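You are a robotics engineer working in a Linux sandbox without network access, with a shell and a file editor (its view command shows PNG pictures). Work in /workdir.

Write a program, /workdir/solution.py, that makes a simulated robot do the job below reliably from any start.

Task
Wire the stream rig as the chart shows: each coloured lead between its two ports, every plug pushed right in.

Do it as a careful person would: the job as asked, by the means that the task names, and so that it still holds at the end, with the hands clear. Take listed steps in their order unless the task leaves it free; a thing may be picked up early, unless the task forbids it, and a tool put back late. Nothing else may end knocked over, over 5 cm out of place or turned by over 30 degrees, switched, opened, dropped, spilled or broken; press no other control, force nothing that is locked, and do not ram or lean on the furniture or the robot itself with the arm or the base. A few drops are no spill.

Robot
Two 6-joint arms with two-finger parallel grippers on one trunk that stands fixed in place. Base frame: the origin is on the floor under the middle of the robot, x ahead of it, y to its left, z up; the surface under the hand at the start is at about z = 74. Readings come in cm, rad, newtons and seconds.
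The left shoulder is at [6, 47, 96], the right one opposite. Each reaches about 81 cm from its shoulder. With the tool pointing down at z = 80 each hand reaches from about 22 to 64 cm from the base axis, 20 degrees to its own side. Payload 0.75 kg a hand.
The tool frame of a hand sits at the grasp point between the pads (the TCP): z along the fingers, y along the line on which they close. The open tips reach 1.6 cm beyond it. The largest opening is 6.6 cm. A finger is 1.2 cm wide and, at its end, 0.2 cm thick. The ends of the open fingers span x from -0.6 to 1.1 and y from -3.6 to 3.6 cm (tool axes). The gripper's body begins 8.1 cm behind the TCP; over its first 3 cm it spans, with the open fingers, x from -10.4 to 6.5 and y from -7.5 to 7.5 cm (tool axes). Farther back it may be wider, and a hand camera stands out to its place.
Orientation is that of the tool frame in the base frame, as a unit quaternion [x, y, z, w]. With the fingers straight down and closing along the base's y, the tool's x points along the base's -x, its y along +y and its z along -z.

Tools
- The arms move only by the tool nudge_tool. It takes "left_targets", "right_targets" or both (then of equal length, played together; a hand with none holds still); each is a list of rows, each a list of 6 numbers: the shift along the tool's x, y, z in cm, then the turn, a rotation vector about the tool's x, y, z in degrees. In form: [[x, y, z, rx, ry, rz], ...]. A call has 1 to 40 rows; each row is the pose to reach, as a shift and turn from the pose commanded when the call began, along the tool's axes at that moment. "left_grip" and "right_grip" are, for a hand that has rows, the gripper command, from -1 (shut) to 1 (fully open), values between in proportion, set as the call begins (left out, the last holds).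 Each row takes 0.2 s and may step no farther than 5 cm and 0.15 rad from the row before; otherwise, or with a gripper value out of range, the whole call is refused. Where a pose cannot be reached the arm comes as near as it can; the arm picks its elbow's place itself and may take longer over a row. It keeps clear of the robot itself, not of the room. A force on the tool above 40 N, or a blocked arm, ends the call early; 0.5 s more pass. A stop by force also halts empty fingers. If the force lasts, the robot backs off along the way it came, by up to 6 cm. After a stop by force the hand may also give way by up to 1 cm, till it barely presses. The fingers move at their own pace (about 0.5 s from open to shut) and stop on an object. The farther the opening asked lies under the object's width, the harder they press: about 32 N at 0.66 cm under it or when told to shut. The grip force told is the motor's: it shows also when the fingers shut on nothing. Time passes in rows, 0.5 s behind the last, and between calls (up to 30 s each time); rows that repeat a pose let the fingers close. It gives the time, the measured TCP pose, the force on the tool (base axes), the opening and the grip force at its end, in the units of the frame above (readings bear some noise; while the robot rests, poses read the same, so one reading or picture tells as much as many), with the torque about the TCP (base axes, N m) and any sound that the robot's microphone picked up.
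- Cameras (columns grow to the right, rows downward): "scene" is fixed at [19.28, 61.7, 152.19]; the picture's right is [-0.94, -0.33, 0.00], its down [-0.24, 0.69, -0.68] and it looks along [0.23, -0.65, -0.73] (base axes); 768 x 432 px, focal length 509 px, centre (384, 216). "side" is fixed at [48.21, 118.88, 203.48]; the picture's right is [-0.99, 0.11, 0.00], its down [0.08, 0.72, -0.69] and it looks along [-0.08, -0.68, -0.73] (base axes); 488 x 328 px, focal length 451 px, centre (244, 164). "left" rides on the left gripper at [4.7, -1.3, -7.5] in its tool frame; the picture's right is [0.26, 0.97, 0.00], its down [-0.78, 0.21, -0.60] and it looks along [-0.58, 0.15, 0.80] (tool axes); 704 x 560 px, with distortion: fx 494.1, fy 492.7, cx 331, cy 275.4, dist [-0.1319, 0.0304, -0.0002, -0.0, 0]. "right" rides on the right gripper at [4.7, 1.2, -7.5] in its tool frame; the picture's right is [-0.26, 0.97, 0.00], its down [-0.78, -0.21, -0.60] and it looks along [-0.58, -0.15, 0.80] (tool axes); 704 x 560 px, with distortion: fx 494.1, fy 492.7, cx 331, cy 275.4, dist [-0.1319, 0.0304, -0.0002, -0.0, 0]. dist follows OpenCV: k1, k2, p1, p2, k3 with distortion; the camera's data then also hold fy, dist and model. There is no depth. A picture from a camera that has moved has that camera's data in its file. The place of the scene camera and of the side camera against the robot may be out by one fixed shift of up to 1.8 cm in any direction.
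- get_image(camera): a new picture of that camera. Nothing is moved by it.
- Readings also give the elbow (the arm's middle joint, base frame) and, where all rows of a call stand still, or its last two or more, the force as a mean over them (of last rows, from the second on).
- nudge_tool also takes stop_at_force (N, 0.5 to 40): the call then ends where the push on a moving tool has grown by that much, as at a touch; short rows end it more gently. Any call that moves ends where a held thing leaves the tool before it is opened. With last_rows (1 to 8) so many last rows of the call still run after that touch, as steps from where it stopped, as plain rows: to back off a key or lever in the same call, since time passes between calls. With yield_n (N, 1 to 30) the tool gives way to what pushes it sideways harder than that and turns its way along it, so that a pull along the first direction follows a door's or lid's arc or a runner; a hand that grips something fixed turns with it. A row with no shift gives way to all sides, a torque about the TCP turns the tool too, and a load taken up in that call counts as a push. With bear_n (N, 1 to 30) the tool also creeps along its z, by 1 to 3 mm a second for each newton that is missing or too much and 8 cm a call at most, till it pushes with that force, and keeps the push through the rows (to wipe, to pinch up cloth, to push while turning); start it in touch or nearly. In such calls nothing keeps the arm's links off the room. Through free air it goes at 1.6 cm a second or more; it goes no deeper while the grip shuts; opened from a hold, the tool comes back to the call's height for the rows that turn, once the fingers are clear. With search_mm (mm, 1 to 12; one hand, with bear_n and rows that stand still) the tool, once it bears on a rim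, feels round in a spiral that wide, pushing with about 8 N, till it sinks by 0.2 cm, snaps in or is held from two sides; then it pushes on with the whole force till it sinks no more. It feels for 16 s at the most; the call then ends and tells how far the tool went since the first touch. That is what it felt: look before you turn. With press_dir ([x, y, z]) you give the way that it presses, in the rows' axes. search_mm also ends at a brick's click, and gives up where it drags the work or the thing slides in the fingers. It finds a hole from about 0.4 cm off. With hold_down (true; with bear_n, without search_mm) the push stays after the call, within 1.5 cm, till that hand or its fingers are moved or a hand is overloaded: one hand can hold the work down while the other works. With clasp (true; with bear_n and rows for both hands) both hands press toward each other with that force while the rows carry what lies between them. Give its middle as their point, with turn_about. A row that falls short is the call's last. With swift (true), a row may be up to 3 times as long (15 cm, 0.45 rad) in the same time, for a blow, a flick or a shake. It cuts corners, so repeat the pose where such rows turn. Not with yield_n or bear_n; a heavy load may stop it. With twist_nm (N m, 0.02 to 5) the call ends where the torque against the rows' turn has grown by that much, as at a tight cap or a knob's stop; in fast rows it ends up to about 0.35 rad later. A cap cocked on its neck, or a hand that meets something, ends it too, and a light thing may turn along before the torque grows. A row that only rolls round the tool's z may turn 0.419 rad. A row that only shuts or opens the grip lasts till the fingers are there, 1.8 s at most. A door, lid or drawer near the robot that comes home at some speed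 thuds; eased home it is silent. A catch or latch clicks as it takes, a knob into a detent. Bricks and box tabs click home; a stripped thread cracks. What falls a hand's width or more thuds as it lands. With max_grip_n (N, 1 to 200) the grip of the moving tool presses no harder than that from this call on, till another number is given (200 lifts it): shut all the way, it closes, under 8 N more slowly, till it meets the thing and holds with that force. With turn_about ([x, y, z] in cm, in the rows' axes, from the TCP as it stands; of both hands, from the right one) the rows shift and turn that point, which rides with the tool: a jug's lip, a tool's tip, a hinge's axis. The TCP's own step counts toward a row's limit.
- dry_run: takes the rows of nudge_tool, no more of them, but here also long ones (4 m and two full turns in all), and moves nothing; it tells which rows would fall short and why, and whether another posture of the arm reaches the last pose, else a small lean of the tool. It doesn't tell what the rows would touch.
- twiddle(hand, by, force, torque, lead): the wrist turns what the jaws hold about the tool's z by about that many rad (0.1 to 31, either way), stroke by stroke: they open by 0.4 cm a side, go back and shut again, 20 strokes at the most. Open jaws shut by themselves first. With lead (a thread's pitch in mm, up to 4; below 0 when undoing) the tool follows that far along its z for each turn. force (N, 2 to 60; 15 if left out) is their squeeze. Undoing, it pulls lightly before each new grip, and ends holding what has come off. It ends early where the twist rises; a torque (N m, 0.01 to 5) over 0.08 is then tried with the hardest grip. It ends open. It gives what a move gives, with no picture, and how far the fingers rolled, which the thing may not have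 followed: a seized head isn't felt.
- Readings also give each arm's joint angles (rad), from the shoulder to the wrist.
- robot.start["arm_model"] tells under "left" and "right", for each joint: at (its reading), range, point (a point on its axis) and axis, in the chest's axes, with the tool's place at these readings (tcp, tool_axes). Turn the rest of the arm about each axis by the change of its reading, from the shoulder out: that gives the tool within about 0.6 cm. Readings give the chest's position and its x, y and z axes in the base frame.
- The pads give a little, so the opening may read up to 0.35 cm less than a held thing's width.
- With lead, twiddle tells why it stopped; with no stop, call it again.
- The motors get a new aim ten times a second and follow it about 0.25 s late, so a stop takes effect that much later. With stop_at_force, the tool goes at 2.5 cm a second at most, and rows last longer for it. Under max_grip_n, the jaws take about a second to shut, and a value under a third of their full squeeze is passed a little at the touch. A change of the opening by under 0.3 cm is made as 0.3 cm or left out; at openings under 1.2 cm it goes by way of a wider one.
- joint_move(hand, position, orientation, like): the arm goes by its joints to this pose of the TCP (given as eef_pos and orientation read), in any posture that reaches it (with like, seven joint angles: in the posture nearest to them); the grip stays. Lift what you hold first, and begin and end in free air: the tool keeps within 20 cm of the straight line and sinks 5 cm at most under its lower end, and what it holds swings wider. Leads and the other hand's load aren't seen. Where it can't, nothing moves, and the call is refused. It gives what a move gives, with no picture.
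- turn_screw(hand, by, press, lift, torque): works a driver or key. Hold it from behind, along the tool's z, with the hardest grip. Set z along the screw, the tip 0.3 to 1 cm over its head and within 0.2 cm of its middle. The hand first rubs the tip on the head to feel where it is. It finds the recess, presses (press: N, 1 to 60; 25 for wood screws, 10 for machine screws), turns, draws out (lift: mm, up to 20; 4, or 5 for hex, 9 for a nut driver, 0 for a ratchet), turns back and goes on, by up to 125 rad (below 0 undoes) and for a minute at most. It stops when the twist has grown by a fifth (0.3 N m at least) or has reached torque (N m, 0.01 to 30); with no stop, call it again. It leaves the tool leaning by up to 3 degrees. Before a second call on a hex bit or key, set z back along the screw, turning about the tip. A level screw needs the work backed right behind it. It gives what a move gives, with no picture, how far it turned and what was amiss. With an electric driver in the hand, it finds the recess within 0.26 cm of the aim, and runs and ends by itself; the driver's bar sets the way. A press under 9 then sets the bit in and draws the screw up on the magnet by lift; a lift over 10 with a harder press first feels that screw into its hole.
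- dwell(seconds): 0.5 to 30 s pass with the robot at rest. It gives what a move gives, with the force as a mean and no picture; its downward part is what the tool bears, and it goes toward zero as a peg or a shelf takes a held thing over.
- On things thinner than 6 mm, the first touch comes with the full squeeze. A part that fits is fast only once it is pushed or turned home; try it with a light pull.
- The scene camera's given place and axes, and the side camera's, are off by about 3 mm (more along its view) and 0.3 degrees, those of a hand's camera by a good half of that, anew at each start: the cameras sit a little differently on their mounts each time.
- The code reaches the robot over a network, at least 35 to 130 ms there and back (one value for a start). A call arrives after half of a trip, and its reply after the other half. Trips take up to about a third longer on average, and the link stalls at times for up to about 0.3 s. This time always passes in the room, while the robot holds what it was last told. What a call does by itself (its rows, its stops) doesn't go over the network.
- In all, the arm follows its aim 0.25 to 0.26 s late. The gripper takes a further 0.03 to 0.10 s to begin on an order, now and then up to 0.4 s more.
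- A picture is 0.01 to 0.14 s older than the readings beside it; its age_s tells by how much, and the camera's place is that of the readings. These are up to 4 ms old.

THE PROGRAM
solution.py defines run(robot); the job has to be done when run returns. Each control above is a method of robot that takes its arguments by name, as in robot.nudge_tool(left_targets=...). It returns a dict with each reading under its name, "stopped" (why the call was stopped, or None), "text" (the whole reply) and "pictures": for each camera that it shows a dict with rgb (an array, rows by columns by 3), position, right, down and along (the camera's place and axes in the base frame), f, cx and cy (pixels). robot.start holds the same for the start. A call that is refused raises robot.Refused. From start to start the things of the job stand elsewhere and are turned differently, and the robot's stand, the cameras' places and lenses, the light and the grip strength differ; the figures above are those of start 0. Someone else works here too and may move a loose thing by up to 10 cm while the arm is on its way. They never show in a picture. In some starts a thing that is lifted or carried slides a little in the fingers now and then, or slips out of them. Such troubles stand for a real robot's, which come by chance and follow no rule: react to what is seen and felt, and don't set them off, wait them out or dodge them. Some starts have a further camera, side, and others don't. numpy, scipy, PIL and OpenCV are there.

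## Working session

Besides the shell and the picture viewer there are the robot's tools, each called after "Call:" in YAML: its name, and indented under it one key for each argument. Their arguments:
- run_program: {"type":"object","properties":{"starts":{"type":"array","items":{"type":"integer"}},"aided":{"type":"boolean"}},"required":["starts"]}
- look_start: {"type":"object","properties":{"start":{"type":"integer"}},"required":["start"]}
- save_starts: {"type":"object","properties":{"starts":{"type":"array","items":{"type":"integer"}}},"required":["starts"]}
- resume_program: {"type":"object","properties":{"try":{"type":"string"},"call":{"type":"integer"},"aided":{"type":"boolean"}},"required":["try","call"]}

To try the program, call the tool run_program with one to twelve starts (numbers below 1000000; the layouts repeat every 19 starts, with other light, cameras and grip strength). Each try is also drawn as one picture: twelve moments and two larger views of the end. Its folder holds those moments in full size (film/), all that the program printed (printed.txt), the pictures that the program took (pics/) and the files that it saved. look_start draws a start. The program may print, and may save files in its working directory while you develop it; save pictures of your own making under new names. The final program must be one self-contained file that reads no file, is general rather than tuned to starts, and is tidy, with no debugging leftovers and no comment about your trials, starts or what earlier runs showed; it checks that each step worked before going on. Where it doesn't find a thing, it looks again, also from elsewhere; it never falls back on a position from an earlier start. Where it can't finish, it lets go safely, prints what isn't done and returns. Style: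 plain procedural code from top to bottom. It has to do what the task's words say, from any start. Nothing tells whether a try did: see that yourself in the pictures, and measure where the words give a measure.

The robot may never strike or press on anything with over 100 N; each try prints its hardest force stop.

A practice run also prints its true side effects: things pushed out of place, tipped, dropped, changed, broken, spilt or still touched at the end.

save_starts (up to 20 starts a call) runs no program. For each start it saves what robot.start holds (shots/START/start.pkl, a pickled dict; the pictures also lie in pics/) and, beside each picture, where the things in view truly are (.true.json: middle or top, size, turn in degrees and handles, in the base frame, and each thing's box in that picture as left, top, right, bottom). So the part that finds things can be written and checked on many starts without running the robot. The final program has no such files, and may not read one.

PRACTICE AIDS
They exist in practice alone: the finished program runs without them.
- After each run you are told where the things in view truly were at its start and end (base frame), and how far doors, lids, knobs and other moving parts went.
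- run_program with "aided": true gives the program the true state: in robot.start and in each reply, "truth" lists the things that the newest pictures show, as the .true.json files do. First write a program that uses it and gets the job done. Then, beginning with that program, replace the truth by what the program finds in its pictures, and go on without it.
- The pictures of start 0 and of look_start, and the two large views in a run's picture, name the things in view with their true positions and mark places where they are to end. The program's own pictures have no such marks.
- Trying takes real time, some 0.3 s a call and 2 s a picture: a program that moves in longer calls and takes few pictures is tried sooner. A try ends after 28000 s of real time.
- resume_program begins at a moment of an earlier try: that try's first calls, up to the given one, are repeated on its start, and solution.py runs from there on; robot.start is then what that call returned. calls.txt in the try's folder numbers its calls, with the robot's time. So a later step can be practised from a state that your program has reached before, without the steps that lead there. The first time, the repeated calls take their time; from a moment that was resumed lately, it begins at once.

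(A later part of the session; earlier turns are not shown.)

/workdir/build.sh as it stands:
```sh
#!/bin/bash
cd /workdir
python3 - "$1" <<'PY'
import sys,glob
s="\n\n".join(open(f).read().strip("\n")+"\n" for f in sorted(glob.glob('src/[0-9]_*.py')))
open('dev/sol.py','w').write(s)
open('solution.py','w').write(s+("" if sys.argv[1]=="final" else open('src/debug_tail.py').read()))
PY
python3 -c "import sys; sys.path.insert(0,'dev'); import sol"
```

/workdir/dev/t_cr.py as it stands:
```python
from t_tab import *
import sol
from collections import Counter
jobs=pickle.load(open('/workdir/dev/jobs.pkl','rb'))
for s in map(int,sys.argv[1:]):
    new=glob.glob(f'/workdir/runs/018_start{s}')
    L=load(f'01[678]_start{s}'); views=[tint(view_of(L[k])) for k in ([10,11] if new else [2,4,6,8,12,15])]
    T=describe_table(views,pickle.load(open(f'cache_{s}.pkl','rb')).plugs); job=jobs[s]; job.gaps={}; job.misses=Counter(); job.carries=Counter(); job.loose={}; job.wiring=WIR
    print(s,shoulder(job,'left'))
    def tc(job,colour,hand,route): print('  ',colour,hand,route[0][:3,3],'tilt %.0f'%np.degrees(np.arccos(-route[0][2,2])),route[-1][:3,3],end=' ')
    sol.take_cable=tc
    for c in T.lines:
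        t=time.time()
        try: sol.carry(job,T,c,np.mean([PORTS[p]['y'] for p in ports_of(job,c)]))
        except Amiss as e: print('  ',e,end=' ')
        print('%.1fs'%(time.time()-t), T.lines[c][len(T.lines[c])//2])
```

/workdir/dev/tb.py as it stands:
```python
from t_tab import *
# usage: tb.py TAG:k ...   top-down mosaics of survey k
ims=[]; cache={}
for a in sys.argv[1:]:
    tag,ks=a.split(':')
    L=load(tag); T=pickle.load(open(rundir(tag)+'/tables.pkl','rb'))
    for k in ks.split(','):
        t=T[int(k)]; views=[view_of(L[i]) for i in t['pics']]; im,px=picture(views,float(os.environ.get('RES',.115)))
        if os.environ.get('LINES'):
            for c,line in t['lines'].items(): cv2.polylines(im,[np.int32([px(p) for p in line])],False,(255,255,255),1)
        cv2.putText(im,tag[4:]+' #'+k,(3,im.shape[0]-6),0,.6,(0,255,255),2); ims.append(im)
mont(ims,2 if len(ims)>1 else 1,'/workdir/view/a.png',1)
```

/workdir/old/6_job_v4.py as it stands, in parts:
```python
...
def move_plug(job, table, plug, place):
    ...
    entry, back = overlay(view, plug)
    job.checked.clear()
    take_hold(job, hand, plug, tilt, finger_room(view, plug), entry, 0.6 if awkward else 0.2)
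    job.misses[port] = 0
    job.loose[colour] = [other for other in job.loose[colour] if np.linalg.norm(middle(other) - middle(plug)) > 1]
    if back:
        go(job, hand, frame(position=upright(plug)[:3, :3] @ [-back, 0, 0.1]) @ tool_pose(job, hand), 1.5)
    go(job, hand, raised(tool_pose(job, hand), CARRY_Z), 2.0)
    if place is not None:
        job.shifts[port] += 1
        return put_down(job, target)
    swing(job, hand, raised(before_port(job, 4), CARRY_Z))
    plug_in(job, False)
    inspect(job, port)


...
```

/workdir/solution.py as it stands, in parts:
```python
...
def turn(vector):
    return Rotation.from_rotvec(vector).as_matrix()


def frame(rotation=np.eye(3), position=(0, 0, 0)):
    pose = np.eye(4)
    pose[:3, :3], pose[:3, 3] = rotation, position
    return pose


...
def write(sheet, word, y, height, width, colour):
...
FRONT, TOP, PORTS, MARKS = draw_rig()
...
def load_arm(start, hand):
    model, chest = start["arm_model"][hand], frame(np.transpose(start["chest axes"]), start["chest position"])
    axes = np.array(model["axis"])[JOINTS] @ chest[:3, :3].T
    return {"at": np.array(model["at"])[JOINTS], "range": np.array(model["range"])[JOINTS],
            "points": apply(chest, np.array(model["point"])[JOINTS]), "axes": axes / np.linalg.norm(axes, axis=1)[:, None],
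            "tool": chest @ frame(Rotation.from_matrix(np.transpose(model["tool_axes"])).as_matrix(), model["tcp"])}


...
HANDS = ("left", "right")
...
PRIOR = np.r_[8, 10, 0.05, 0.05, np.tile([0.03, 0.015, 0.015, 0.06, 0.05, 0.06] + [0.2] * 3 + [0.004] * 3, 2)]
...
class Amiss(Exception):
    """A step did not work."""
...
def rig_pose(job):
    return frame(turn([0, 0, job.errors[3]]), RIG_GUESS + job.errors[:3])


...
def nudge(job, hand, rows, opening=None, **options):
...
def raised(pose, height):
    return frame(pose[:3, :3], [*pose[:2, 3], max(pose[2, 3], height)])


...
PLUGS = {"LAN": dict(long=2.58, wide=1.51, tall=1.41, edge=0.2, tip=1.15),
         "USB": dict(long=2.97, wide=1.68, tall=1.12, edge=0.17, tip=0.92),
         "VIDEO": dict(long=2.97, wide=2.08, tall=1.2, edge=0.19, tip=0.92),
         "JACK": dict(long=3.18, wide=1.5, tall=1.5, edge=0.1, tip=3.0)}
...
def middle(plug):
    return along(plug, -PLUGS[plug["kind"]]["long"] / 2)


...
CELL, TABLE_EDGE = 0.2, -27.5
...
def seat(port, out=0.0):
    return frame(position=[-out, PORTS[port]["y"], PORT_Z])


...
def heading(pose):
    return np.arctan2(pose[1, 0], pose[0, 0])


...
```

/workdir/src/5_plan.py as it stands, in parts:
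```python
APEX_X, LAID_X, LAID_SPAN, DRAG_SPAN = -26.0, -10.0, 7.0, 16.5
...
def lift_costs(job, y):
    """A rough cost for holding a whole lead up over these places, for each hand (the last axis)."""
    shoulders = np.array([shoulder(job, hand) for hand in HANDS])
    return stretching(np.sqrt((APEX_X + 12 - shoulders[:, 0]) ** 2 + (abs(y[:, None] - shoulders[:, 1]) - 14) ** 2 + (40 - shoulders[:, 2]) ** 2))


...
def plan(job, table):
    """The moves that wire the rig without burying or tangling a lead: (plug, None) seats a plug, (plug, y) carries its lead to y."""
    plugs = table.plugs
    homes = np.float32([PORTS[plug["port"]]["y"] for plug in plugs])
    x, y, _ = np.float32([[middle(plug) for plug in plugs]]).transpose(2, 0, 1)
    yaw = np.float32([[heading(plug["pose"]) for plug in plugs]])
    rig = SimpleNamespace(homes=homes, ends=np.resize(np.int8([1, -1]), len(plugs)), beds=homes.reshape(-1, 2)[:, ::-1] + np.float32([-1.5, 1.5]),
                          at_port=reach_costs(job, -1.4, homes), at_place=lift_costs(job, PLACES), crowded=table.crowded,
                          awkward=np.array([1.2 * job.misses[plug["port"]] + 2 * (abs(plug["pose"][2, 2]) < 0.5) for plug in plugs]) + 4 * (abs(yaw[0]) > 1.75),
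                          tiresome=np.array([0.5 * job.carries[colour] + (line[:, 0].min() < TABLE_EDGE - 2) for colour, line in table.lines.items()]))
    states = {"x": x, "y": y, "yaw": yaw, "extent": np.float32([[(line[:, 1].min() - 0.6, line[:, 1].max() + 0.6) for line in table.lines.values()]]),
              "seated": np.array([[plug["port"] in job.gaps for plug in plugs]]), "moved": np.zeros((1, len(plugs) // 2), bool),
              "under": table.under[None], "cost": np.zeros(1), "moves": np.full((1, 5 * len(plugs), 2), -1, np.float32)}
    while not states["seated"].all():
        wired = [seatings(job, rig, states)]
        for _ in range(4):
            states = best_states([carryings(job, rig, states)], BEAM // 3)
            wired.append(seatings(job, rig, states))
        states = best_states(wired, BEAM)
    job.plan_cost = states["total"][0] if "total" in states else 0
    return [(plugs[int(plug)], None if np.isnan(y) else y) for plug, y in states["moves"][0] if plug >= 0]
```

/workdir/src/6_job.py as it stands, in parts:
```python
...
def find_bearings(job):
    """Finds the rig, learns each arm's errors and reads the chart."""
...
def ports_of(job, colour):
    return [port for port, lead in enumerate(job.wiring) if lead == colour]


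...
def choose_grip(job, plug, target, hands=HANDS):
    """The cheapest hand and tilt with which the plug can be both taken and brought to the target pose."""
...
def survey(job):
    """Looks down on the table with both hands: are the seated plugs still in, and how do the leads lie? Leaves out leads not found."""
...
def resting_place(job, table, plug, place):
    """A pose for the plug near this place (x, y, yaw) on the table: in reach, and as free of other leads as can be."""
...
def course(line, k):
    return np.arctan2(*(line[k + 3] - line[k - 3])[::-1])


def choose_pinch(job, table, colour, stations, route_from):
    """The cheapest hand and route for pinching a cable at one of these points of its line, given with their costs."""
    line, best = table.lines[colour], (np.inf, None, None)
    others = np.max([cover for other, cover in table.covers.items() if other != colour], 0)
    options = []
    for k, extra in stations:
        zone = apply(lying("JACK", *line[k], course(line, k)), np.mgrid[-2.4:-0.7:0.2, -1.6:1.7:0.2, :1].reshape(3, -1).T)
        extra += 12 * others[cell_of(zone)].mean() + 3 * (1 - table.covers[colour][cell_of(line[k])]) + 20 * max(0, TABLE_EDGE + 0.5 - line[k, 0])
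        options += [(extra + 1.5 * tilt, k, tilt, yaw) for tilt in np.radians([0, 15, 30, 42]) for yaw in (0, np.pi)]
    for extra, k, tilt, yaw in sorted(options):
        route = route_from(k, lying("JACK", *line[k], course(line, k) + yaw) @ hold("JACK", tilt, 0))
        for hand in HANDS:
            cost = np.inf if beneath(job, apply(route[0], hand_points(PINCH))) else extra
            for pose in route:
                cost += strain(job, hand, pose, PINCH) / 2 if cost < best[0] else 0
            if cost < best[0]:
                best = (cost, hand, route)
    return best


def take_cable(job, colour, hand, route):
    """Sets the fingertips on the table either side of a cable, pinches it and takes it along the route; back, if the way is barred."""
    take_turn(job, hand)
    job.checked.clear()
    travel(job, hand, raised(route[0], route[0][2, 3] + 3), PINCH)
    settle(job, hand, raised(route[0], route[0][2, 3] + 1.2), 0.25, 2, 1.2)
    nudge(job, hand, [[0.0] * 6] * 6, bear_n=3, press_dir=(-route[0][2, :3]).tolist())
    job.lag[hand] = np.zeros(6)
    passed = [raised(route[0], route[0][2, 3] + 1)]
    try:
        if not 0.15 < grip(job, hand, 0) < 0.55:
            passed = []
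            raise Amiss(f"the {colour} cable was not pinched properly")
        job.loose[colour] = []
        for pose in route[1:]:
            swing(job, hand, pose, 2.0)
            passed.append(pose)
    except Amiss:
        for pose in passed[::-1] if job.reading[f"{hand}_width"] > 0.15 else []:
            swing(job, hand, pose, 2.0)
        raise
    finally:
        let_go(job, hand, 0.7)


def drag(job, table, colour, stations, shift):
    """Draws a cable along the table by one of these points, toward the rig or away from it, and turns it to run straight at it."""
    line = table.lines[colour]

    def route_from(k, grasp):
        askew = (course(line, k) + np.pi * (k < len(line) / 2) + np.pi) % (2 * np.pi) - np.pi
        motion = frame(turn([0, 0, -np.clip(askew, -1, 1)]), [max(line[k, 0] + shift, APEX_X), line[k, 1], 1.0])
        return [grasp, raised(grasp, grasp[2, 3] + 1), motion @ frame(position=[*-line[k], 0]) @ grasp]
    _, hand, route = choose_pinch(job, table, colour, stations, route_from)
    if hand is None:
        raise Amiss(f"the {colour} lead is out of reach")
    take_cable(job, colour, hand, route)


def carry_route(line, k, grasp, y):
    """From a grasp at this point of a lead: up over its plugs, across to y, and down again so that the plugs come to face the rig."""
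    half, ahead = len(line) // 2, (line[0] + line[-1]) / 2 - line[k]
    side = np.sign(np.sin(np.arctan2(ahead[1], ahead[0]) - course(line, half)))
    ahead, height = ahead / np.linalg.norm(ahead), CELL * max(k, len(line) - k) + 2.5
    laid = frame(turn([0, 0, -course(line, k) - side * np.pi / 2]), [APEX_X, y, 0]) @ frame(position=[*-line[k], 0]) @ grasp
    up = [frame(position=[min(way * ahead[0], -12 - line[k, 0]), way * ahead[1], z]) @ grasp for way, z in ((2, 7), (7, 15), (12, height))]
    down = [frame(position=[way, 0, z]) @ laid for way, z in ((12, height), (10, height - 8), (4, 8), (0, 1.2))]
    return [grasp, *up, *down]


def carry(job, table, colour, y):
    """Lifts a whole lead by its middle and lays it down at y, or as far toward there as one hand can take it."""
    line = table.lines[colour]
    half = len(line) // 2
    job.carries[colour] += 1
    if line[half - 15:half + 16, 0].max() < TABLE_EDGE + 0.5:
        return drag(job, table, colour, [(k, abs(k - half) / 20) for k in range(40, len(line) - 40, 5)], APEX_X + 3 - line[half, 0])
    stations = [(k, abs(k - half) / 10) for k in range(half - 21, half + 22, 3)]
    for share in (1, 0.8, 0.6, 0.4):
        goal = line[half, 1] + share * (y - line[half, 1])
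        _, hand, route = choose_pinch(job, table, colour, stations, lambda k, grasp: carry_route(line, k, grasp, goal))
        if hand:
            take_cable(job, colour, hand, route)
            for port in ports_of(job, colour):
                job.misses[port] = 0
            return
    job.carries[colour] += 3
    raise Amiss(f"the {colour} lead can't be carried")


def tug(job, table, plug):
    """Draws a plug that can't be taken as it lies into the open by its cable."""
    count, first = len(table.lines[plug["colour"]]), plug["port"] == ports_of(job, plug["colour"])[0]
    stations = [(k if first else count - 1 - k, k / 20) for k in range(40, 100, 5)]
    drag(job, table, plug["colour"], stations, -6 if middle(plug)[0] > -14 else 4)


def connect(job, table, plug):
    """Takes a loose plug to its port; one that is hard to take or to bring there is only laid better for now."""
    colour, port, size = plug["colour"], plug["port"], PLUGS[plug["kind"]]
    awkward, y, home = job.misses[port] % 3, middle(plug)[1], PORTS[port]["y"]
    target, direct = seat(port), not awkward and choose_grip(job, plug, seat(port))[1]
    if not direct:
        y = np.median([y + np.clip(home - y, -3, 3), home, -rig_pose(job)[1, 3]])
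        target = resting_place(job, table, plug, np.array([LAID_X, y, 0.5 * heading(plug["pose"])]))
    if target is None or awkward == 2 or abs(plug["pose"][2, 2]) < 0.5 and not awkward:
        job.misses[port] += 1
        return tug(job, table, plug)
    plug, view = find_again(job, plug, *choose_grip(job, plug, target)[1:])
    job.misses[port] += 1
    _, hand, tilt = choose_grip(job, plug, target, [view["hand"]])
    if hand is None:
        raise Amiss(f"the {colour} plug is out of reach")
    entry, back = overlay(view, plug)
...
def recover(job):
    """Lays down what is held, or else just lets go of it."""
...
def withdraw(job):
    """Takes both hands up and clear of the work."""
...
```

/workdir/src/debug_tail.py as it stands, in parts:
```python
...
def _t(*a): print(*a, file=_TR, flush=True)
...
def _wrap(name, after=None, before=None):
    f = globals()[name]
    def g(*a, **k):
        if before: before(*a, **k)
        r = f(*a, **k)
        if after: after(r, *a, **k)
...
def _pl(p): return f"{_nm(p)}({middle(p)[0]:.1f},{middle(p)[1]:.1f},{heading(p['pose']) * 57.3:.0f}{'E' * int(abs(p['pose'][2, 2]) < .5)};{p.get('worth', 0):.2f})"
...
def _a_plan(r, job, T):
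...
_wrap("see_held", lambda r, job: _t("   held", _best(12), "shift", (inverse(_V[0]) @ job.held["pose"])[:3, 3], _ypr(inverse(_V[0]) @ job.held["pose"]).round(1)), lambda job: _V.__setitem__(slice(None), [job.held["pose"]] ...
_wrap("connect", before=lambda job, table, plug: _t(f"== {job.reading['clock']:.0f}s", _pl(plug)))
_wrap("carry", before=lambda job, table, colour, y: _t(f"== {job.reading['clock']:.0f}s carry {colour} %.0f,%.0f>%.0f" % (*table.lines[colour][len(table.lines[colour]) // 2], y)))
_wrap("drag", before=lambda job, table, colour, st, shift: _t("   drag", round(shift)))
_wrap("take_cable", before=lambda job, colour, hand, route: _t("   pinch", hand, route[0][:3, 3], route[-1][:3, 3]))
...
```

```bash
cd /workdir; python3 - <<'E'
def sub(p,a,b,new):
    s=open(p).read(); i=s.index(a); j=s.index(b,i); open(p,'w').write(s[:i]+new+s[j:])
def rep(p,a,b):
    s=open(p).read(); assert a in s,a; open(p,'w').write(s.replace(a,b))
J='src/6_job.py'
rep(J,'''route[0][2, 3] + 1.2), 0.25, 2, 1.2)
    nudge(job, hand, [[0.0] * 6] * 6, bear_n=3,''','''route[0][2, 3] + 0.9), 0.25, 2, 1.2)
    nudge(job, hand, [[0.0] * 6] * 8, bear_n=8,''')
sub(J,'def carry_route','def tug','''def carry_route(line, k, grasp, y):
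    """From a grasp at this point of a lead: up over its plugs, across to y, and down backward so that the plugs come to face the rig."""
    half = len(line) // 2
    ahead, hang = line[[half - 60, half + 60]].mean(0) - line[half], CELL * max(k, len(line) - k) - 1.7
    axis, held = np.arctan2(ahead[1], ahead[0]), frame(position=[*-line[k], 0]) @ grasp
    up = [frame(turn([0, lean, 0]), [min(line[k, 0] + way * np.cos(axis), -13), line[k, 1] + way * np.sin(axis), z])
          for way, z, lean in ((2, 7, 0), (7, 15, -0.2), (12, hang + 5, -0.4))]
    down = [frame(turn([0, lean, 0]) @ turn([0, 0, -axis]), [APEX_X + way, y, z])
            for way, z, lean in ((13, hang + 5, -0.4), (hang - 1, hang + 1, -0.4), (hang - 7, hang - 3.5, -0.2), (5, 9, 0), (0, 1, 0))]
    return [grasp] + [pose @ held for pose in up + down]


def carry(job, table, plugs, y):
    """Lifts a whole lead by its middle and lays it down at y, or as far toward there as one hand can take it."""
    colour = plugs[0]["colour"]
    line = table.lines[colour]
    half = len(line) // 2
    job.carries[colour] += 1
    if line[half, 0] < TABLE_EDGE - 0.5:
        plug = min(plugs, key=lambda plug: middle(plug)[0] + 5 * job.misses[plug["port"]])
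        return move_plug(job, table, plug, np.array([min(middle(plug)[0] + 4 + 1.4 * (APEX_X - line[half, 0]), -7), middle(plug)[1], heading(plug["pose"])]))
    stations = [(k, abs(k - half) / 4) for k in range(half - 15, half + 16, 3)]
    for share in (1, 0.8, 0.6, 0.4):
        goal = line[half, 1] + share * (y - line[half, 1])
        _, hand, route = choose_pinch(job, table, colour, stations, lambda k, grasp: carry_route(line, k, grasp, goal))
        if hand:
            take_cable(job, colour, hand, route)
            for plug in plugs:
                job.misses[plug["port"]] = 0
            return
    job.carries[colour] += 3
    raise Amiss(f"the {colour} lead can't be carried")


''')
sub(J,'def drag','def carry_route','')
sub(J,'def tug','    if target is None or','''def tug(job, table, plug):
    """Draws a plug that can't be taken as it lies straight and into the open by its cable."""
    colour, shift = plug["colour"], -6 if middle(plug)[0] > -14 else 4
    line = table.lines[colour][::1 if plug["port"] == ports_of(job, colour)[0] else -1]

    def route_from(k, grasp):
        motion = frame(turn([0, 0, np.clip(-course(line[::-1], len(line) - 1 - k), -1, 1)]), [max(line[k, 0] + shift, APEX_X), line[k, 1], 1])
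        return [grasp, raised(grasp, grasp[2, 3] + 1), motion @ frame(position=[*-line[k], 0]) @ grasp]
    _, hand, route = choose_pinch(job, table, colour, line, [(k, k / 20) for k in range(40, 100, 5)], route_from)
    if hand is None:
        raise Amiss(f"the {colour} lead is out of reach")
    take_cable(job, colour, hand, route)


def move_plug(job, table, plug, place=None):
    """Takes a loose plug to its port or to the given place on the table; one that is hard to take is first laid better."""
    colour, port, size = plug["colour"], plug["port"], PLUGS[plug["kind"]]
    awkward, y, home = job.misses[port] % 3, middle(plug)[1], PORTS[port]["y"]
    if place is None and (awkward or choose_grip(job, plug, seat(port))[1] is None):
        place = np.array([LAID_X, np.median([y + np.clip(home - y, -3, 3), home, -rig_pose(job)[1, 3]]), 0.5 * heading(plug["pose"])])
    target = seat(port) if place is None else resting_place(job, table, plug, place)
''')
rep(J,'''    if not direct:
        return put_down''','''    if place is not None:
        return put_down''')
rep(J,'''def choose_pinch(job, table, colour, stations, route_from):''','''def choose_pinch(job, table, colour, line, stations, route_from):''')
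rep(J,'''    line, best = table.lines[colour], (np.inf, None, None)
    others = np.max([cover for other, cover in table.covers.items() if other != colour], 0)
    options = []
''','''    others = np.max([cover for other, cover in table.covers.items() if other != colour], 0)
    options, best = [], (np.inf, None, None)
''')
rep(J,'choose_pinch(job, table, colour, stations, lambda','choose_pinch(job, table, colour, line, stations, lambda')
rep(J,'''                connect(job, table, plug)
            else:
                carry(job, table, plug["colour"], y)''','''                move_plug(job, table, plug)
            else:
                carry(job, table, plug["colour"], y)''')
rep(J,'''def carry(job, table, plugs, y):''','''def carry(job, table, colour, y):''')
rep(J,'''    colour = plugs[0]["colour"]
    line = table.lines[colour]
''','''    line, plugs = table.lines[colour], [plug for plug in table.plugs if plug["colour"] == colour]
''')
P='src/5_plan.py'
rep(P,'''(APEX_X + 12 - shoulders[:, 0]) ** 2 + (abs(y[:, None] - shoulders[:, 1]) - 14) ** 2 + (40 - shoulders[:, 2]) ** 2''','''(APEX_X + 12 - shoulders[:, 0]) ** 2 + (abs(y[:, None] - shoulders[:, 1]) - 14) ** 2 + (36 - shoulders[:, 2]) ** 2''')
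rep(P,'''0.5 * job.carries[colour] + (line[:, 0].min() < TABLE_EDGE - 2)''','''0.5 * job.carries[colour] + 2 * (line[len(line) // 2, 0] < TABLE_EDGE - 0.5)''')
D='src/debug_tail.py'
rep(D,'''_wrap("connect", before=lambda job, table, plug: _t(f"== {job.reading['clock']:.0f}s", _pl(plug)))''','''_wrap("move_plug", before=lambda job, table, plug, place=None: _t(f"== {job.reading['clock']:.0f}s", _pl(plug)))''')
rep(D,'''_wrap("drag", before=lambda job, table, colour, st, shift: _t("   drag", round(shift)))''','''_wrap("tug", before=lambda job, table, plug: _t("   drag"))''')
E
cat > dev/exp5.py <<'E'

def _main(robot):
    job = SimpleNamespace(robot=robot, reading=robot.start, arms={hand: load_arm(robot.start, hand) for hand in HANDS},
                          lag={hand: np.zeros(6) for hand in HANDS}, errors=np.zeros(28), doubt=np.diag(PRIOR ** 2), sightings=[],
                          wiring=None, gaps={}, checked=set(), loose={}, blanks=[], held=None, misses=Counter(), carries=Counter(), searches=0)
    find_bearings(job)
    for colour, y in (("blue", 37), ("black", 28), ("red", 18), ("yellow", 7), ("orange", -12), ("green", -22), ("green", -22), ("orange", -34), (None, 0)):
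        table = survey(job)
        _a_plan([], job, table)
        if colour in table.lines:
            try:
                carry(job, table, colour, y)
            except Amiss:
                recover(job)
    withdraw(job)
E
./build.sh dbg; cd dev; sed -i 's/sol.take_cable=tc/sol.take_cable=tc; sol.move_plug=lambda j,t,p,pl:print("   move",p["colour"],pl,end=" ")/' t_cr.py; python3 t_cr.py 0 2 17; cd ..; cat dev/exp5.py >> solution.py
```

```text
0 [-46.53  45.47  22.01]
   red left [-19.25   4.8    1.6 ] tilt 0 [-26.01   9.95   2.6 ] 0.0s [-19.02   4.3 ]
   orange right [-22.77 -16.67   1.6 ] tilt 0 [-25.98 -26.91   2.6 ] 0.0s [-23.47 -17.7 ]
   yellow right [-20.67 -13.11   1.77] tilt 30 [-26.     6.56   2.77] 0.1s [-20.7  -12.67]
   move green [ -7.   -33.09  -0.52] 0.0s [-33.34 -24.62]
   blue left [-22.81  26.4    1.74] tilt 15 [-26.02  24.62   2.74] 0.0s [-22.75  26.57]
   purple right [-25.28   7.18   1.74] tilt 15 [-26.02  -7.98   2.74] 0.1s [-25.18   7.32]
   black left [-25.97   3.29   1.6 ] tilt 0 [-26.01  27.75   2.6 ] 0.0s [-25.99   3.34]
2 [-46.94  55.97  22.01]
   red left [-19.98  26.41   1.74] tilt 15 [-25.98  10.18   2.74] 0.1s [-20.05  26.24]
   orange right [-24.16 -25.3    1.74] tilt 15 [-26.06 -26.78   2.74] 0.0s [-24.3  -24.91]
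   yellow right [-19.6   -6.98   1.74] tilt 15 [-25.92   6.84   2.74] 0.1s [-19.31  -5.65]
   green right [-25.56 -35.78   1.74] tilt 15 [-25.87 -20.98   2.74] 0.0s [-26.33 -34.08]
   blue left [-26.04  35.75   1.74] tilt 15 [-26.04  24.62   2.74] 0.0s [-26.1   35.33]
   purple right [-26.47  -3.18   1.6 ] tilt 0 [-26.    -7.85   2.6 ] 0.0s [-26.47  -3.13]
   black left [-20.22  12.98   1.6 ] tilt 0 [-25.99  27.85   2.6 ] 0.1s [-20.48  12.38]
17 [-48.18  44.89  22.01]
   red left [-26.8   28.09   1.74] tilt 15 [-25.89  10.14   2.74] 0.0s [-27.95  26.54]
   orange right [-20.63 -28.49   1.6 ] tilt 0 [-26.01 -26.9    2.6 ] 0.0s [-20.61 -28.53]
   yellow right [-21.08 -19.75   1.77] tilt 30 [-26.04   6.56   2.77] 0.1s [-21.28 -19.36]
   move green [-10.02 -31.11   0.5 ] 0.0s [-28.41 -40.53]
   blue left [-18.81  28.22   1.6 ] tilt 0 [-26.01  24.75   2.6 ] 0.0s [-18.83  28.27]
   purple right [-21.38   1.66   1.74] tilt 15 [-26.01  -7.98   2.74] 0.0s [-21.38   1.84]
   black left [-26.12   9.69   1.74] tilt 15 [-26.    27.62   2.74] 0.0s [-26.14   9.87]
```

Call:
run_program:
  starts: [1,13,14,16]

```text
start 1: the program ran to its end; ended at 244 s after 160 calls; force stops 1, the hardest at 40 N; side effects: none; picture: runs/023_start1/film.png
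truly, at the start (base frame, cm): blue lead middle [33.4, 28.0, 74.3]; blue plug middle [44.0, 26.2, 74.7], turned -114.0 degrees; blue plug middle [41.9, 21.4, 74.7], turned -114.0 degrees; red lead middle [34.5, 16.2, 74.3]; red plug middle [44.5, 13.5, 74.5], turned -120.0 degrees; red plug middle [41.9, 9.0, 74.5], turned -120.0 degrees; black lead middle [30.7, 0.1, 74.3]; black plug middle [40.4, 3.3, 74.6], turned -86.0 degrees; black plug middle [40.8, -1.9, 74.6], turned -86.0 degrees; purple lead middle [29.0, -11.3, 74.3]; purple plug middle [38.5, -7.1, 74.5], turned -81.0 degrees; purple plug middle [39.4, -12.3, 74.5], turned -81.0 degrees; yellow lead middle [30.2, -23.5, 74.3]; yellow plug middle [38.7, -17.5, 74.7], turned -67.0 degrees; yellow plug middle [40.1, -21.1, 74.7], turned -63.0 degrees; orange lead middle [28.7, -33.0, 74.7]
truly, at the end (base frame, cm): blue lead middle [29.3, 28.6, 74.3]; blue plug middle [40.2, 31.3, 74.7], turned -91.0 degrees; blue plug middle [38.9, 23.9, 74.7], turned -95.0 degrees; red lead middle [29.1, 10.5, 74.5]; red plug middle [38.9, 14.7, 74.6], turned -85.0 degrees; red plug middle [39.4, 6.7, 74.5], turned -94.0 degrees; black lead middle [32.1, 14.6, 74.3]; black plug middle [38.1, 22.4, 75.8], turned -50.0 degrees; black plug middle [40.1, 20.5, 74.6], turned -38.0 degrees; purple lead middle [29.0, -11.3, 74.3]; purple plug middle [38.5, -7.1, 74.5], turned -81.0 degrees; purple plug middle [39.4, -12.3, 74.5], turned -81.0 degrees; yellow lead middle [30.2, -23.5, 74.3]; yellow plug middle [38.7, -17.5, 74.7], turned -67.0 degrees; yellow plug middle [40.1, -21.1, 74.7], turned -63.0 degrees; orange lead middle [28.2, -33.2, 74.6]
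real 314s cpu 28s pics 28 rss 272

start 13: the program ran to its end; ended at 235 s after 153 calls; force stops 0; side effects: none; picture: runs/023_start13/film.png
truly, at the start (base frame, cm): blue lead middle [35.2, 26.7, 74.3]; blue plug middle [45.0, 31.0, 74.7], turned -80.0 degrees; blue plug middle [45.9, 25.9, 74.7], turned -80.0 degrees; red lead middle [28.5, 12.1, 74.3]; red plug middle [38.9, 12.5, 74.5], turned -103.0 degrees; red plug middle [37.7, 7.4, 74.5], turned -103.0 degrees; black lead middle [35.2, 0.5, 74.3]; black plug middle [44.4, 5.0, 74.6], turned -79.0 degrees; black plug middle [45.4, -0.1, 74.6], turned -79.0 degrees; purple lead middle [31.2, -14.6, 74.5]; purple plug middle [38.8, -7.4, 74.5], turned -59.0 degrees; purple plug middle [40.9, -11.6, 74.6], turned -57.0 degrees; yellow lead middle [31.9, -18.8, 74.3]; yellow plug middle [42.6, -17.7, 74.7], turned -96.0 degrees; yellow plug middle [41.0, -24.0, 74.7], turned -104.0 degrees; orange lead middle [25.5, -32.7, 74.3]
truly, at the end (base frame, cm): blue lead middle [29.5, 29.1, 74.3]; blue plug middle [39.8, 32.4, 74.7], turned -90.0 degrees; blue plug middle [40.0, 25.8, 74.7], turned -90.0 degrees; red lead middle [28.5, 12.1, 74.3]; red plug middle [38.9, 12.5, 74.5], turned -103.0 degrees; red plug middle [37.7, 7.4, 74.5], turned -103.0 degrees; black lead middle [28.6, 20.5, 74.3]; black plug middle [38.5, 23.9, 74.6], turned -88.0 degrees; black plug middle [38.4, 17.3, 74.6], turned -90.0 degrees; purple lead middle [28.5, -1.9, 74.5]; purple plug middle [38.3, 2.2, 74.5], turned -85.0 degrees; purple plug middle [38.7, -5.3, 74.5], turned -90.0 degrees; yellow lead middle [28.5, -1.2, 74.3]; yellow plug middle [38.7, 4.1, 74.7], turned -75.0 degrees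; yellow plug middle [38.2, -3.5, 74.7], turned -81.0 degrees; orange lead middle [29.5, -41.6, 74.4]
real 300s cpu 30s pics 29 rss 273

start 14: the program ran to its end; ended at 279 s after 176 calls; force stops 0; side effects: none; picture: runs/023_start14/film.png
truly, at the start (base frame, cm): blue lead middle [31.2, 36.1, 74.3]; blue plug middle [41.8, 36.7, 74.7], turned -101.0 degrees; blue plug middle [40.9, 31.6, 74.7], turned -101.0 degrees; red lead middle [40.9, 18.4, 74.3]; red plug middle [49.7, 23.8, 74.5], turned -72.0 degrees; red plug middle [51.3, 18.9, 74.5], turned -72.0 degrees; black lead middle [34.3, 9.8, 74.3]; black plug middle [43.1, 15.1, 74.6], turned -74.0 degrees; black plug middle [44.5, 10.1, 74.6], turned -74.0 degrees; purple lead middle [35.1, 1.3, 74.3]; purple plug middle [45.0, 4.4, 74.5], turned -87.0 degrees; purple plug middle [45.3, -0.8, 74.5], turned -87.0 degrees; yellow lead middle [36.2, -6.6, 74.3]; yellow plug middle [46.5, -4.5, 74.7], turned -93.0 degrees; yellow plug middle [46.2, -9.7, 74.7], turned -93.0 degrees; orange lead middle [39.2, -22.1, 74.3]
truly, at the end (base frame, cm): blue lead middle [37.0, 35.9, 74.3]; blue plug middle [47.7, 39.2, 74.7], turned -84.0 degrees; blue plug middle [47.0, 31.4, 74.7], turned -100.0 degrees; red lead middle [33.8, 20.1, 74.3]; red plug middle [43.7, 24.1, 74.5], turned -84.0 degrees; red plug middle [44.0, 16.4, 74.5], turned -91.0 degrees; black lead middle [33.9, 30.3, 74.4]; black plug middle [43.7, 34.1, 74.6], turned -86.0 degrees; black plug middle [43.7, 27.1, 74.6], turned -89.0 degrees; purple lead middle [35.1, 1.3, 74.3]; purple plug middle [45.0, 4.4, 74.5], turned -87.0 degrees; purple plug middle [45.3, -0.8, 74.5], turned -87.0 degrees;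 yellow lead middle [34.0, 8.7, 74.4]; yellow plug middle [44.4, 11.3, 74.7], turned -94.0 degrees; yellow plug middle [43.5, 4.6, 75.8], turned -93.0 degrees; orange lead middle [33.4, -31.5, 74.3]
real 363s cpu 32s pics 30 rss 273

start 16: the program ran to its end; ended at 284 s after 177 calls; force stops 0; side effects: none; picture: runs/023_start16/film.png
truly, at the start (base frame, cm): blue lead middle [39.7, 34.0, 74.3]; blue plug middle [50.4, 33.6, 74.7], turned -106.0 degrees; blue plug middle [48.9, 28.6, 74.7], turned -106.0 degrees; red lead middle [32.8, 17.7, 74.3]; red plug middle [41.6, 23.0, 74.5], turned -72.0 degrees; red plug middle [43.2, 18.2, 74.5], turned -77.0 degrees; black lead middle [41.4, 12.9, 74.3]; black plug middle [51.4, 14.6, 74.6], turned -95.0 degrees; black plug middle [51.0, 9.5, 74.6], turned -95.0 degrees; purple lead middle [35.0, 0.3, 74.3]; purple plug middle [45.1, 3.0, 74.5], turned -89.0 degrees; purple plug middle [45.2, -2.2, 74.5], turned -89.0 degrees; yellow lead middle [38.7, -9.2, 74.3]; yellow plug middle [49.0, -7.5, 74.7], turned -95.0 degrees; yellow plug middle [48.6, -12.7, 74.7], turned -95.0 degrees; orange lead middle [38.7, -16.1, 74.3]
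truly, at the end (base frame, cm): blue lead middle [34.1, 38.0, 74.7]; blue plug middle [45.0, 41.4, 74.9], turned -92.0 degrees; blue plug middle [43.1, 30.8, 74.7], turned -109.0 degrees; red lead middle [33.7, 20.7, 74.3]; red plug middle [43.7, 24.2, 74.5], turned -90.0 degrees; red plug middle [43.8, 16.8, 74.5], turned -94.0 degrees; black lead middle [33.7, 30.2, 74.4]; black plug middle [43.7, 32.9, 74.7], turned -93.0 degrees; black plug middle [43.4, 26.3, 74.6], turned -93.0 degrees; purple lead middle [35.0, 0.3, 74.3]; purple plug middle [45.1, 3.0, 74.5], turned -89.0 degrees; purple plug middle [45.2, -2.2, 74.5], turned -89.0 degrees; yellow lead middle [34.2, 9.2, 74.3]; yellow plug middle [44.4, 12.0, 74.7], turned -91.0 degrees; yellow plug middle [44.2, 5.8, 74.7], turned -93.0 degrees; orange lead middle [33.5, -32.0, 74.3]
real 376s cpu 32s pics 29 rss 273
```

```bash
cd /workdir/dev; python3 sm.py 023_start1 023_start13 023_start14 023_start16; grep -h -A1 "carry/take_cable " ../runs/023_*/trace.txt | sed 's/  */ /g; s/carry.take_cable//' | cut -c1-90 | grep -v '^--' | paste - - | awk -F'\t' '{split($2,a,"w "); print $1, a[2]}'; RES=.15 python3 tb.py 023_start1:2,3,8 023_start13:3,4,8 023_start14:2,6,7,8 023_start16:2,6,7,8
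```

```text
#### 023_start1
35s blue -22,39>37 #0 l
63s black -24,8>28 #1 l
98s red -20,27>18 #2 R<K l
135s yellow -25,-18>7 #3 K<R r [17:pinch]
158s orange -26,-26>-12 #4 K<R r [19:pinch]
173s green -21,-33>-22 #5 K<R r
201s green -26,-22>-22 #6 K<R,O<G,Y<G r
228s orange -27,-26>-34 #7 K<R,O<G,Y<G r [25:pinch]
#### 023_start13
34s blue -20,33>37 #0 Y<P l
61s black -20,7>28 #1 Y<P l
99s red -27,21>18 #2 Y<P l [15:pinch]
121s yellow -24,-9>7 #3 Y<P r
154s orange -29,-27>-12 #4 Y<P
154s Ol(-14.8,-19.5,17;0.97) #4 Y<P r0 put-7.3,-19.5,16
176s green -24,-35>-22 #5 Y<P r [22:pinch]
191s green -24,-35>-22 #6 Y<P r [24:pinch]
206s orange -22,-26>-34 #7 Y<P r
#### 023_start14
35s blue -28,35>37 #0
35s Br(-13.1,29.7,-10;0.98) #0 l0 put-7.0,29.7,-9
56s black -25,6>28 #1 l
93s red -19,14>18 #2 B<K l
127s yellow -24,-8>7 #3 B<K l
163s orange -21,-25>-12 #4 B<K,P<Y r
192s green -29,-27>-22 #5 B<K,P<Y
192s Gr(-15.5,-33.2,-12;0.98) #5 B<K,P<Y r0 put-7.3,-33.2,-11
213s green -23,-28>-22 #6 B<K,P<Y r
248s orange -26,-13>-34 #7 B<K,P<Y r
#### 023_start16
35s blue -21,34>37 #0 l
63s black -19,11>28 #1 l
92s red -27,14>18 #2 B<K l
126s yellow -22,-11>7 #3 B<K l
164s orange -21,-17>-12 #4 B<K r
193s green -33,-32>-22 #5 B<K
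193s Gl(-17.1,-27.1,6;0.98) #5 B<K r0 put-7.0,-27.1,5
216s green -23,-29>-22 #6 B<K r
252s orange -26,-12>-34 #7 B<K r
 43.9 l  [-21.63 38.32 1.72] [62. -0. 15.] F [-4. 2. 15.] w 2.49  0.33 
 74.3 l  [-24.09 7.47 1.85] [-91. -0. 0.] F [-1. 4. 8.] w 2.37  0.36 
 112.0 l  [-20.01 27.31 1.58] [-123. 1. 0.] F [ 0. -2. 2.] w 2.37  0.3 
 147.2 r  [-24.68 -18.11 2.3 ] [114. 0. -0.] F [ 0. -0. 3.] w 2.4  0.0 
 166.4 r  [-26.4 -25.38 5.21] [-80. 0. 15.] F [1. 2. 4.] w 2.43  0.0 
 181.7 r  [-20.69 -32.67 1.89] [-94. 0. 15.] F [-2. 0. 16.] w 2.43  0.42 stopped in ro
 209.8 r  [-26.15 -22.34 3.01] [-75. 0. 15.] F [-0. -0. 3.] w 2.43  0.3 
 236.7 r  [-26.73 -25.46 3.02] [-89. -0. 15.] F [1. 1. 3.] w 2.43  0.0 
 43.4 l  [-20.25 33.31 1.67] [98. -0. 15.] F [2. 0. 9.] w 2.42  0.32 
 74.8 l  [-19.35 6.89 1.44] [-88. 0. 1.] F [-4. 7. 9.] w 2.39  0.29 
 111.0 l  [-26.63 21.39 5.8 ] [-108. 0. -0.] F [ 0. -1. 3.] w 2.42  0.0 
 131.6 r  [-23.2 -8.59 1.59] [52. 0. 0.] F [ 0. -1. 15.] w 2.39  0.34 
 184.7 r  [-24.15 -35.08 4.02] [-89. 0. 30.] F [ 1. -1. 4.] w 2.39  0.0 
 199.3 r  [-24.19 -35.28 2.84] [-95. 0. 15.] F [ 0. -1. 3.] w 2.39  0.0 
 215.3 r  [-21.91 -25.52 1.76] [-65. -0. 30.] F [-5. -4. 14.] w 2.35  0.23 
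 69.0 l  [-25.56 5.81 1.53] [-78. 0. 0.] F [ 1. 1. 12.] w 2.41  0.28 
 105.0 l  [-19.34 14.26 1.53] [-80. -0. -0.] F [-2. 3. 11.] w 2.35  0.28 
 139.9 l  [-24.12 -8.35 1.67] [-93. -0. 15.] F [-6. 14. 10.] w 2.35  0.31 
 172.4 r  [-20.9 -24.77 1.77] [-75. 0. 0.] F [0. 1. 4.] w 2.38  0.25 
 225.7 r  [-22.67 -28.06 1.77] [86. -0. 0.] F [2. 2. 2.] w 2.35  0.31 
 257.6 r  [-25.96 -12.5 1.91] [-62. -0. 15.] F [-2. -2. 10.] w 2.38  0.34 
 44.3 l  [-20.59 33.43 1.86] [71. 0. 15.] F [-4. 3. 4.] w 2.35  0.34 
 72.3 l  [-18.81 10.98 1.76] [87. -0. 15.] F [-2. 2. 9.] w 2.38  0.34 
 103.8 l  [-26.76 13.01 1.58] [-65. -0. 0.] F [ 1. -2. 4.] w 2.35  0.31 
 139.0 l  [-21.41 -10.4 1.66] [-94. -0. 43.] F [-5. 10. 10.] w 2.38  0.25 
 173.3 r  [-21.15 -16.73 1.51] [-108. -0. 0.] F [-1. -1. 8.] w 2.38  0.31 
 228.8 r  [-22.75 -28.4 1.52] [86. -0. -0.] F [-1. 0. 8.] w 2.38  0.28 
 262.0 r  [-26.36 -11.51 1.66] [-95. 0. 15.] F [-2. -3. 11.] w 2.35  0.34 
```

View /workdir/view/a.png

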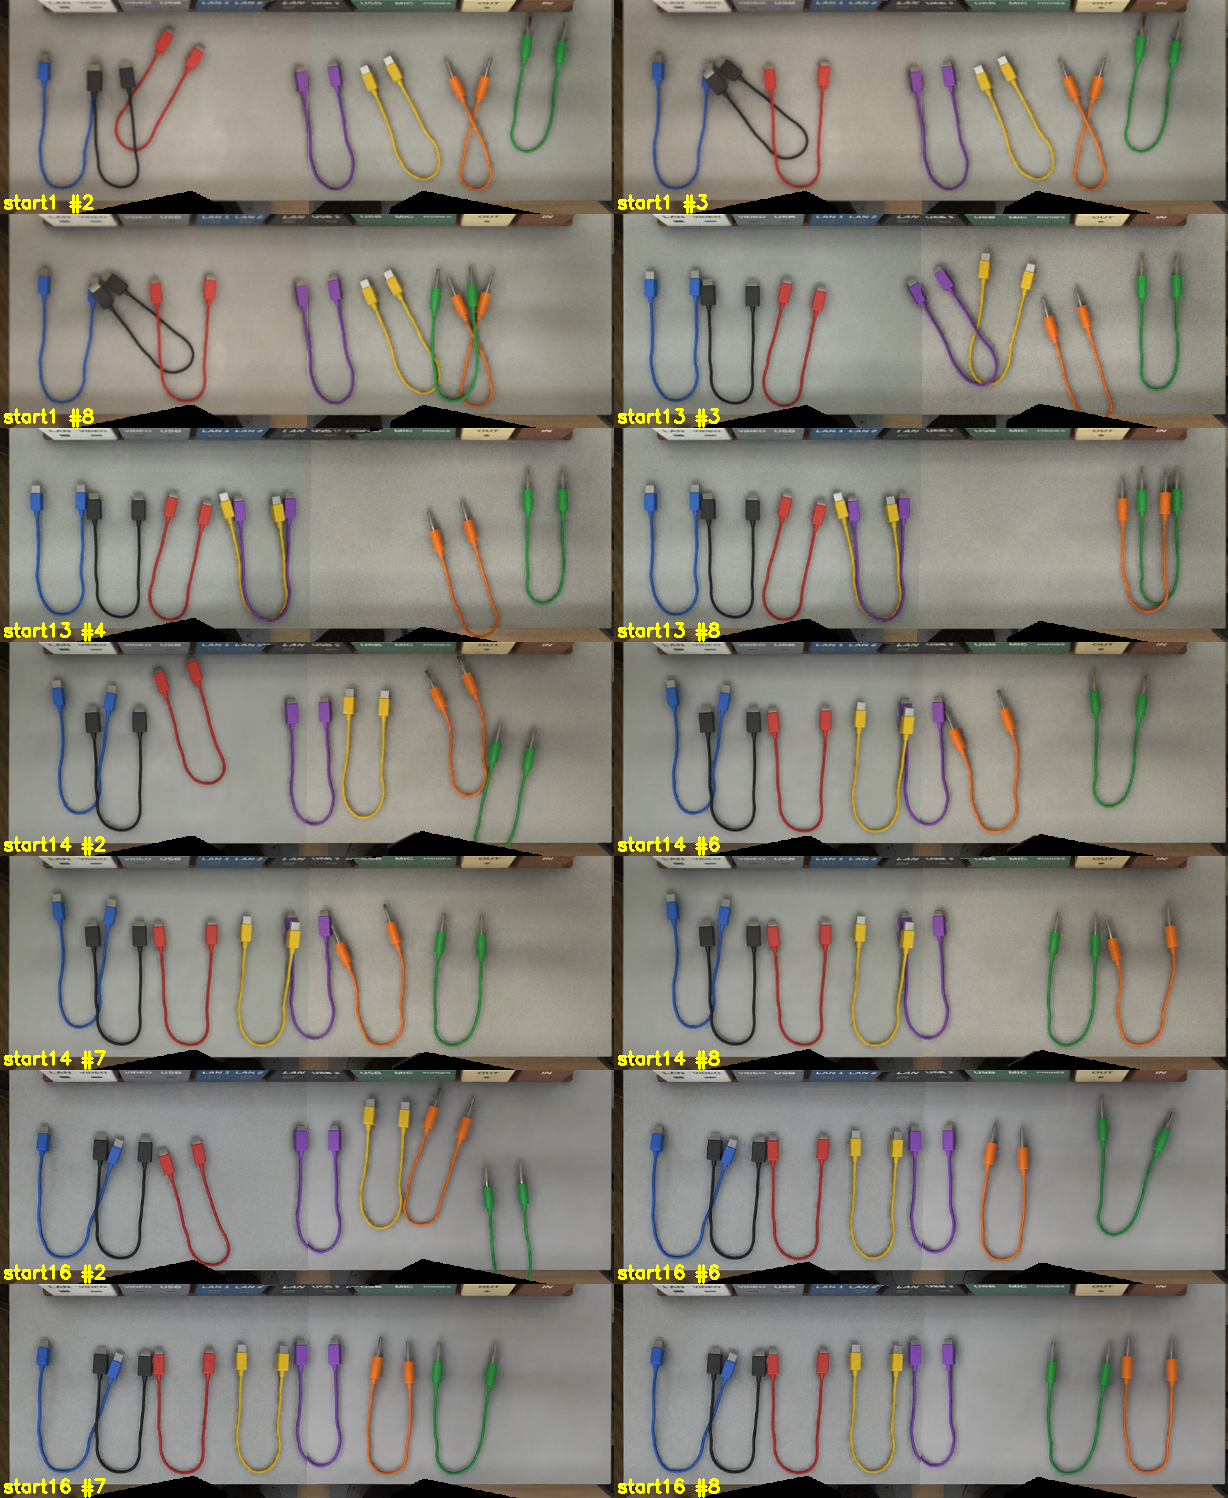

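```bash
cd /workdir; python3 - <<'E'
def rep(p,a,b):
    s=open(p).read(); assert a in s,a; open(p,'w').write(s.replace(a,b))
J='src/6_job.py'
rep(J,'''    nudge(job, hand, [[0.0] * 6] * 8, bear_n=8, press_dir=(-route[0][2, :3]).tolist())
    job.lag[hand] = np.zeros(6)
''','''    nudge(job, hand, [np.r_[-0.12 * k * route[0][2, :3], 0, 0, 0].tolist() for k in range(1, 12)], stop_at_force=10)
''')
E
./build.sh dbg; cd dev; A=26 N=60 python3 sm.py 022_start14 022_start13 | grep -v pinch
```

```text
#### 022_start14
748s Rl(-16.2,18.8,-12;0.99) #27 P<K l10 +
831s Rr(-12.4,8.9,-61;0.98) #30 P<K l20 - - [91:can't reach [-2.2 -0.3 5.3]] putNone
893s Rr(-6.1,3.7,-37;0.99) #31 P<K l25 - - - +
996s Bl(-12.1,34.8,-10;0.99) #33 P<K l10 +
1027s Br(-7.7,25.7,-38;0.99) #34 K<R,P<K l10 +
1109s Kl(-9.8,-1.0,0;0.95) #37 P<K,R<B l15 +
1145s Kr(-10.9,-0.1,-105;0.89) #38 B<K,P<K,R<K,R<B l15 +
1186s Yl(-21.2,-12.6,54;0.98) #39 B<K,R<B r10 put-13.0,-0.6,26
1210s Yl(-12.8,-0.8,14;0.99) #40 B<K,R<B [134:gone]
1220s Yl(-12.8,-0.8,14;0.74) #41 B<K,R<B l15 [137:grip]
1238s Yl(-12.7,-0.9,11;0.74) #42 B<K,R<B [140:gone] lack[yellow] g0 g0
1275s green -28,-29>-24 #43 B<K,R<B r
1309s green -25,-26>-24 #44 B<K,R<B,Y<G r
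1336s green -26,-24>-24 #45 B<K,R<B,Y<G r
1361s green -26,-24>-24 #46 B<K,R<B,Y<G r
1394s Yl(-8.9,-12.7,14;0.99) #47 B<K,R<B r20 put-10.0,-0.6,6
1416s Gl(-11.2,-19.8,-7;0.98) #48 B<K,R<B,Y<R r15 +
#### 022_start13
865s Ol(-14.8,-19.5,17;0.98) #30 B<K,Y<R r0 +
902s Or(-5.9,-28.0,-27;0.98) #31 B<K,R<Y,Y<R r10 +
1088s Kr(-19.5,24.6,-7;0.86) #41 B<K,G<O,Y<R l10 - +
1135s Kl(-18.1,34.1,78;0.88) #42 B<K,G<O,Y<R ov 135 2.4 l15 +
1253s Gl(-8.8,-33.1,1;0.78) #47 G<O,R<Y,Y<R ov 148 -0.2,-0.9 5.3 r0 +
1296s Gr(-14.9,-30.0,-58;0.96) #48 B<K,R<Y,Y<R ov 153 0.0,0.0 0.0 r10 +
```

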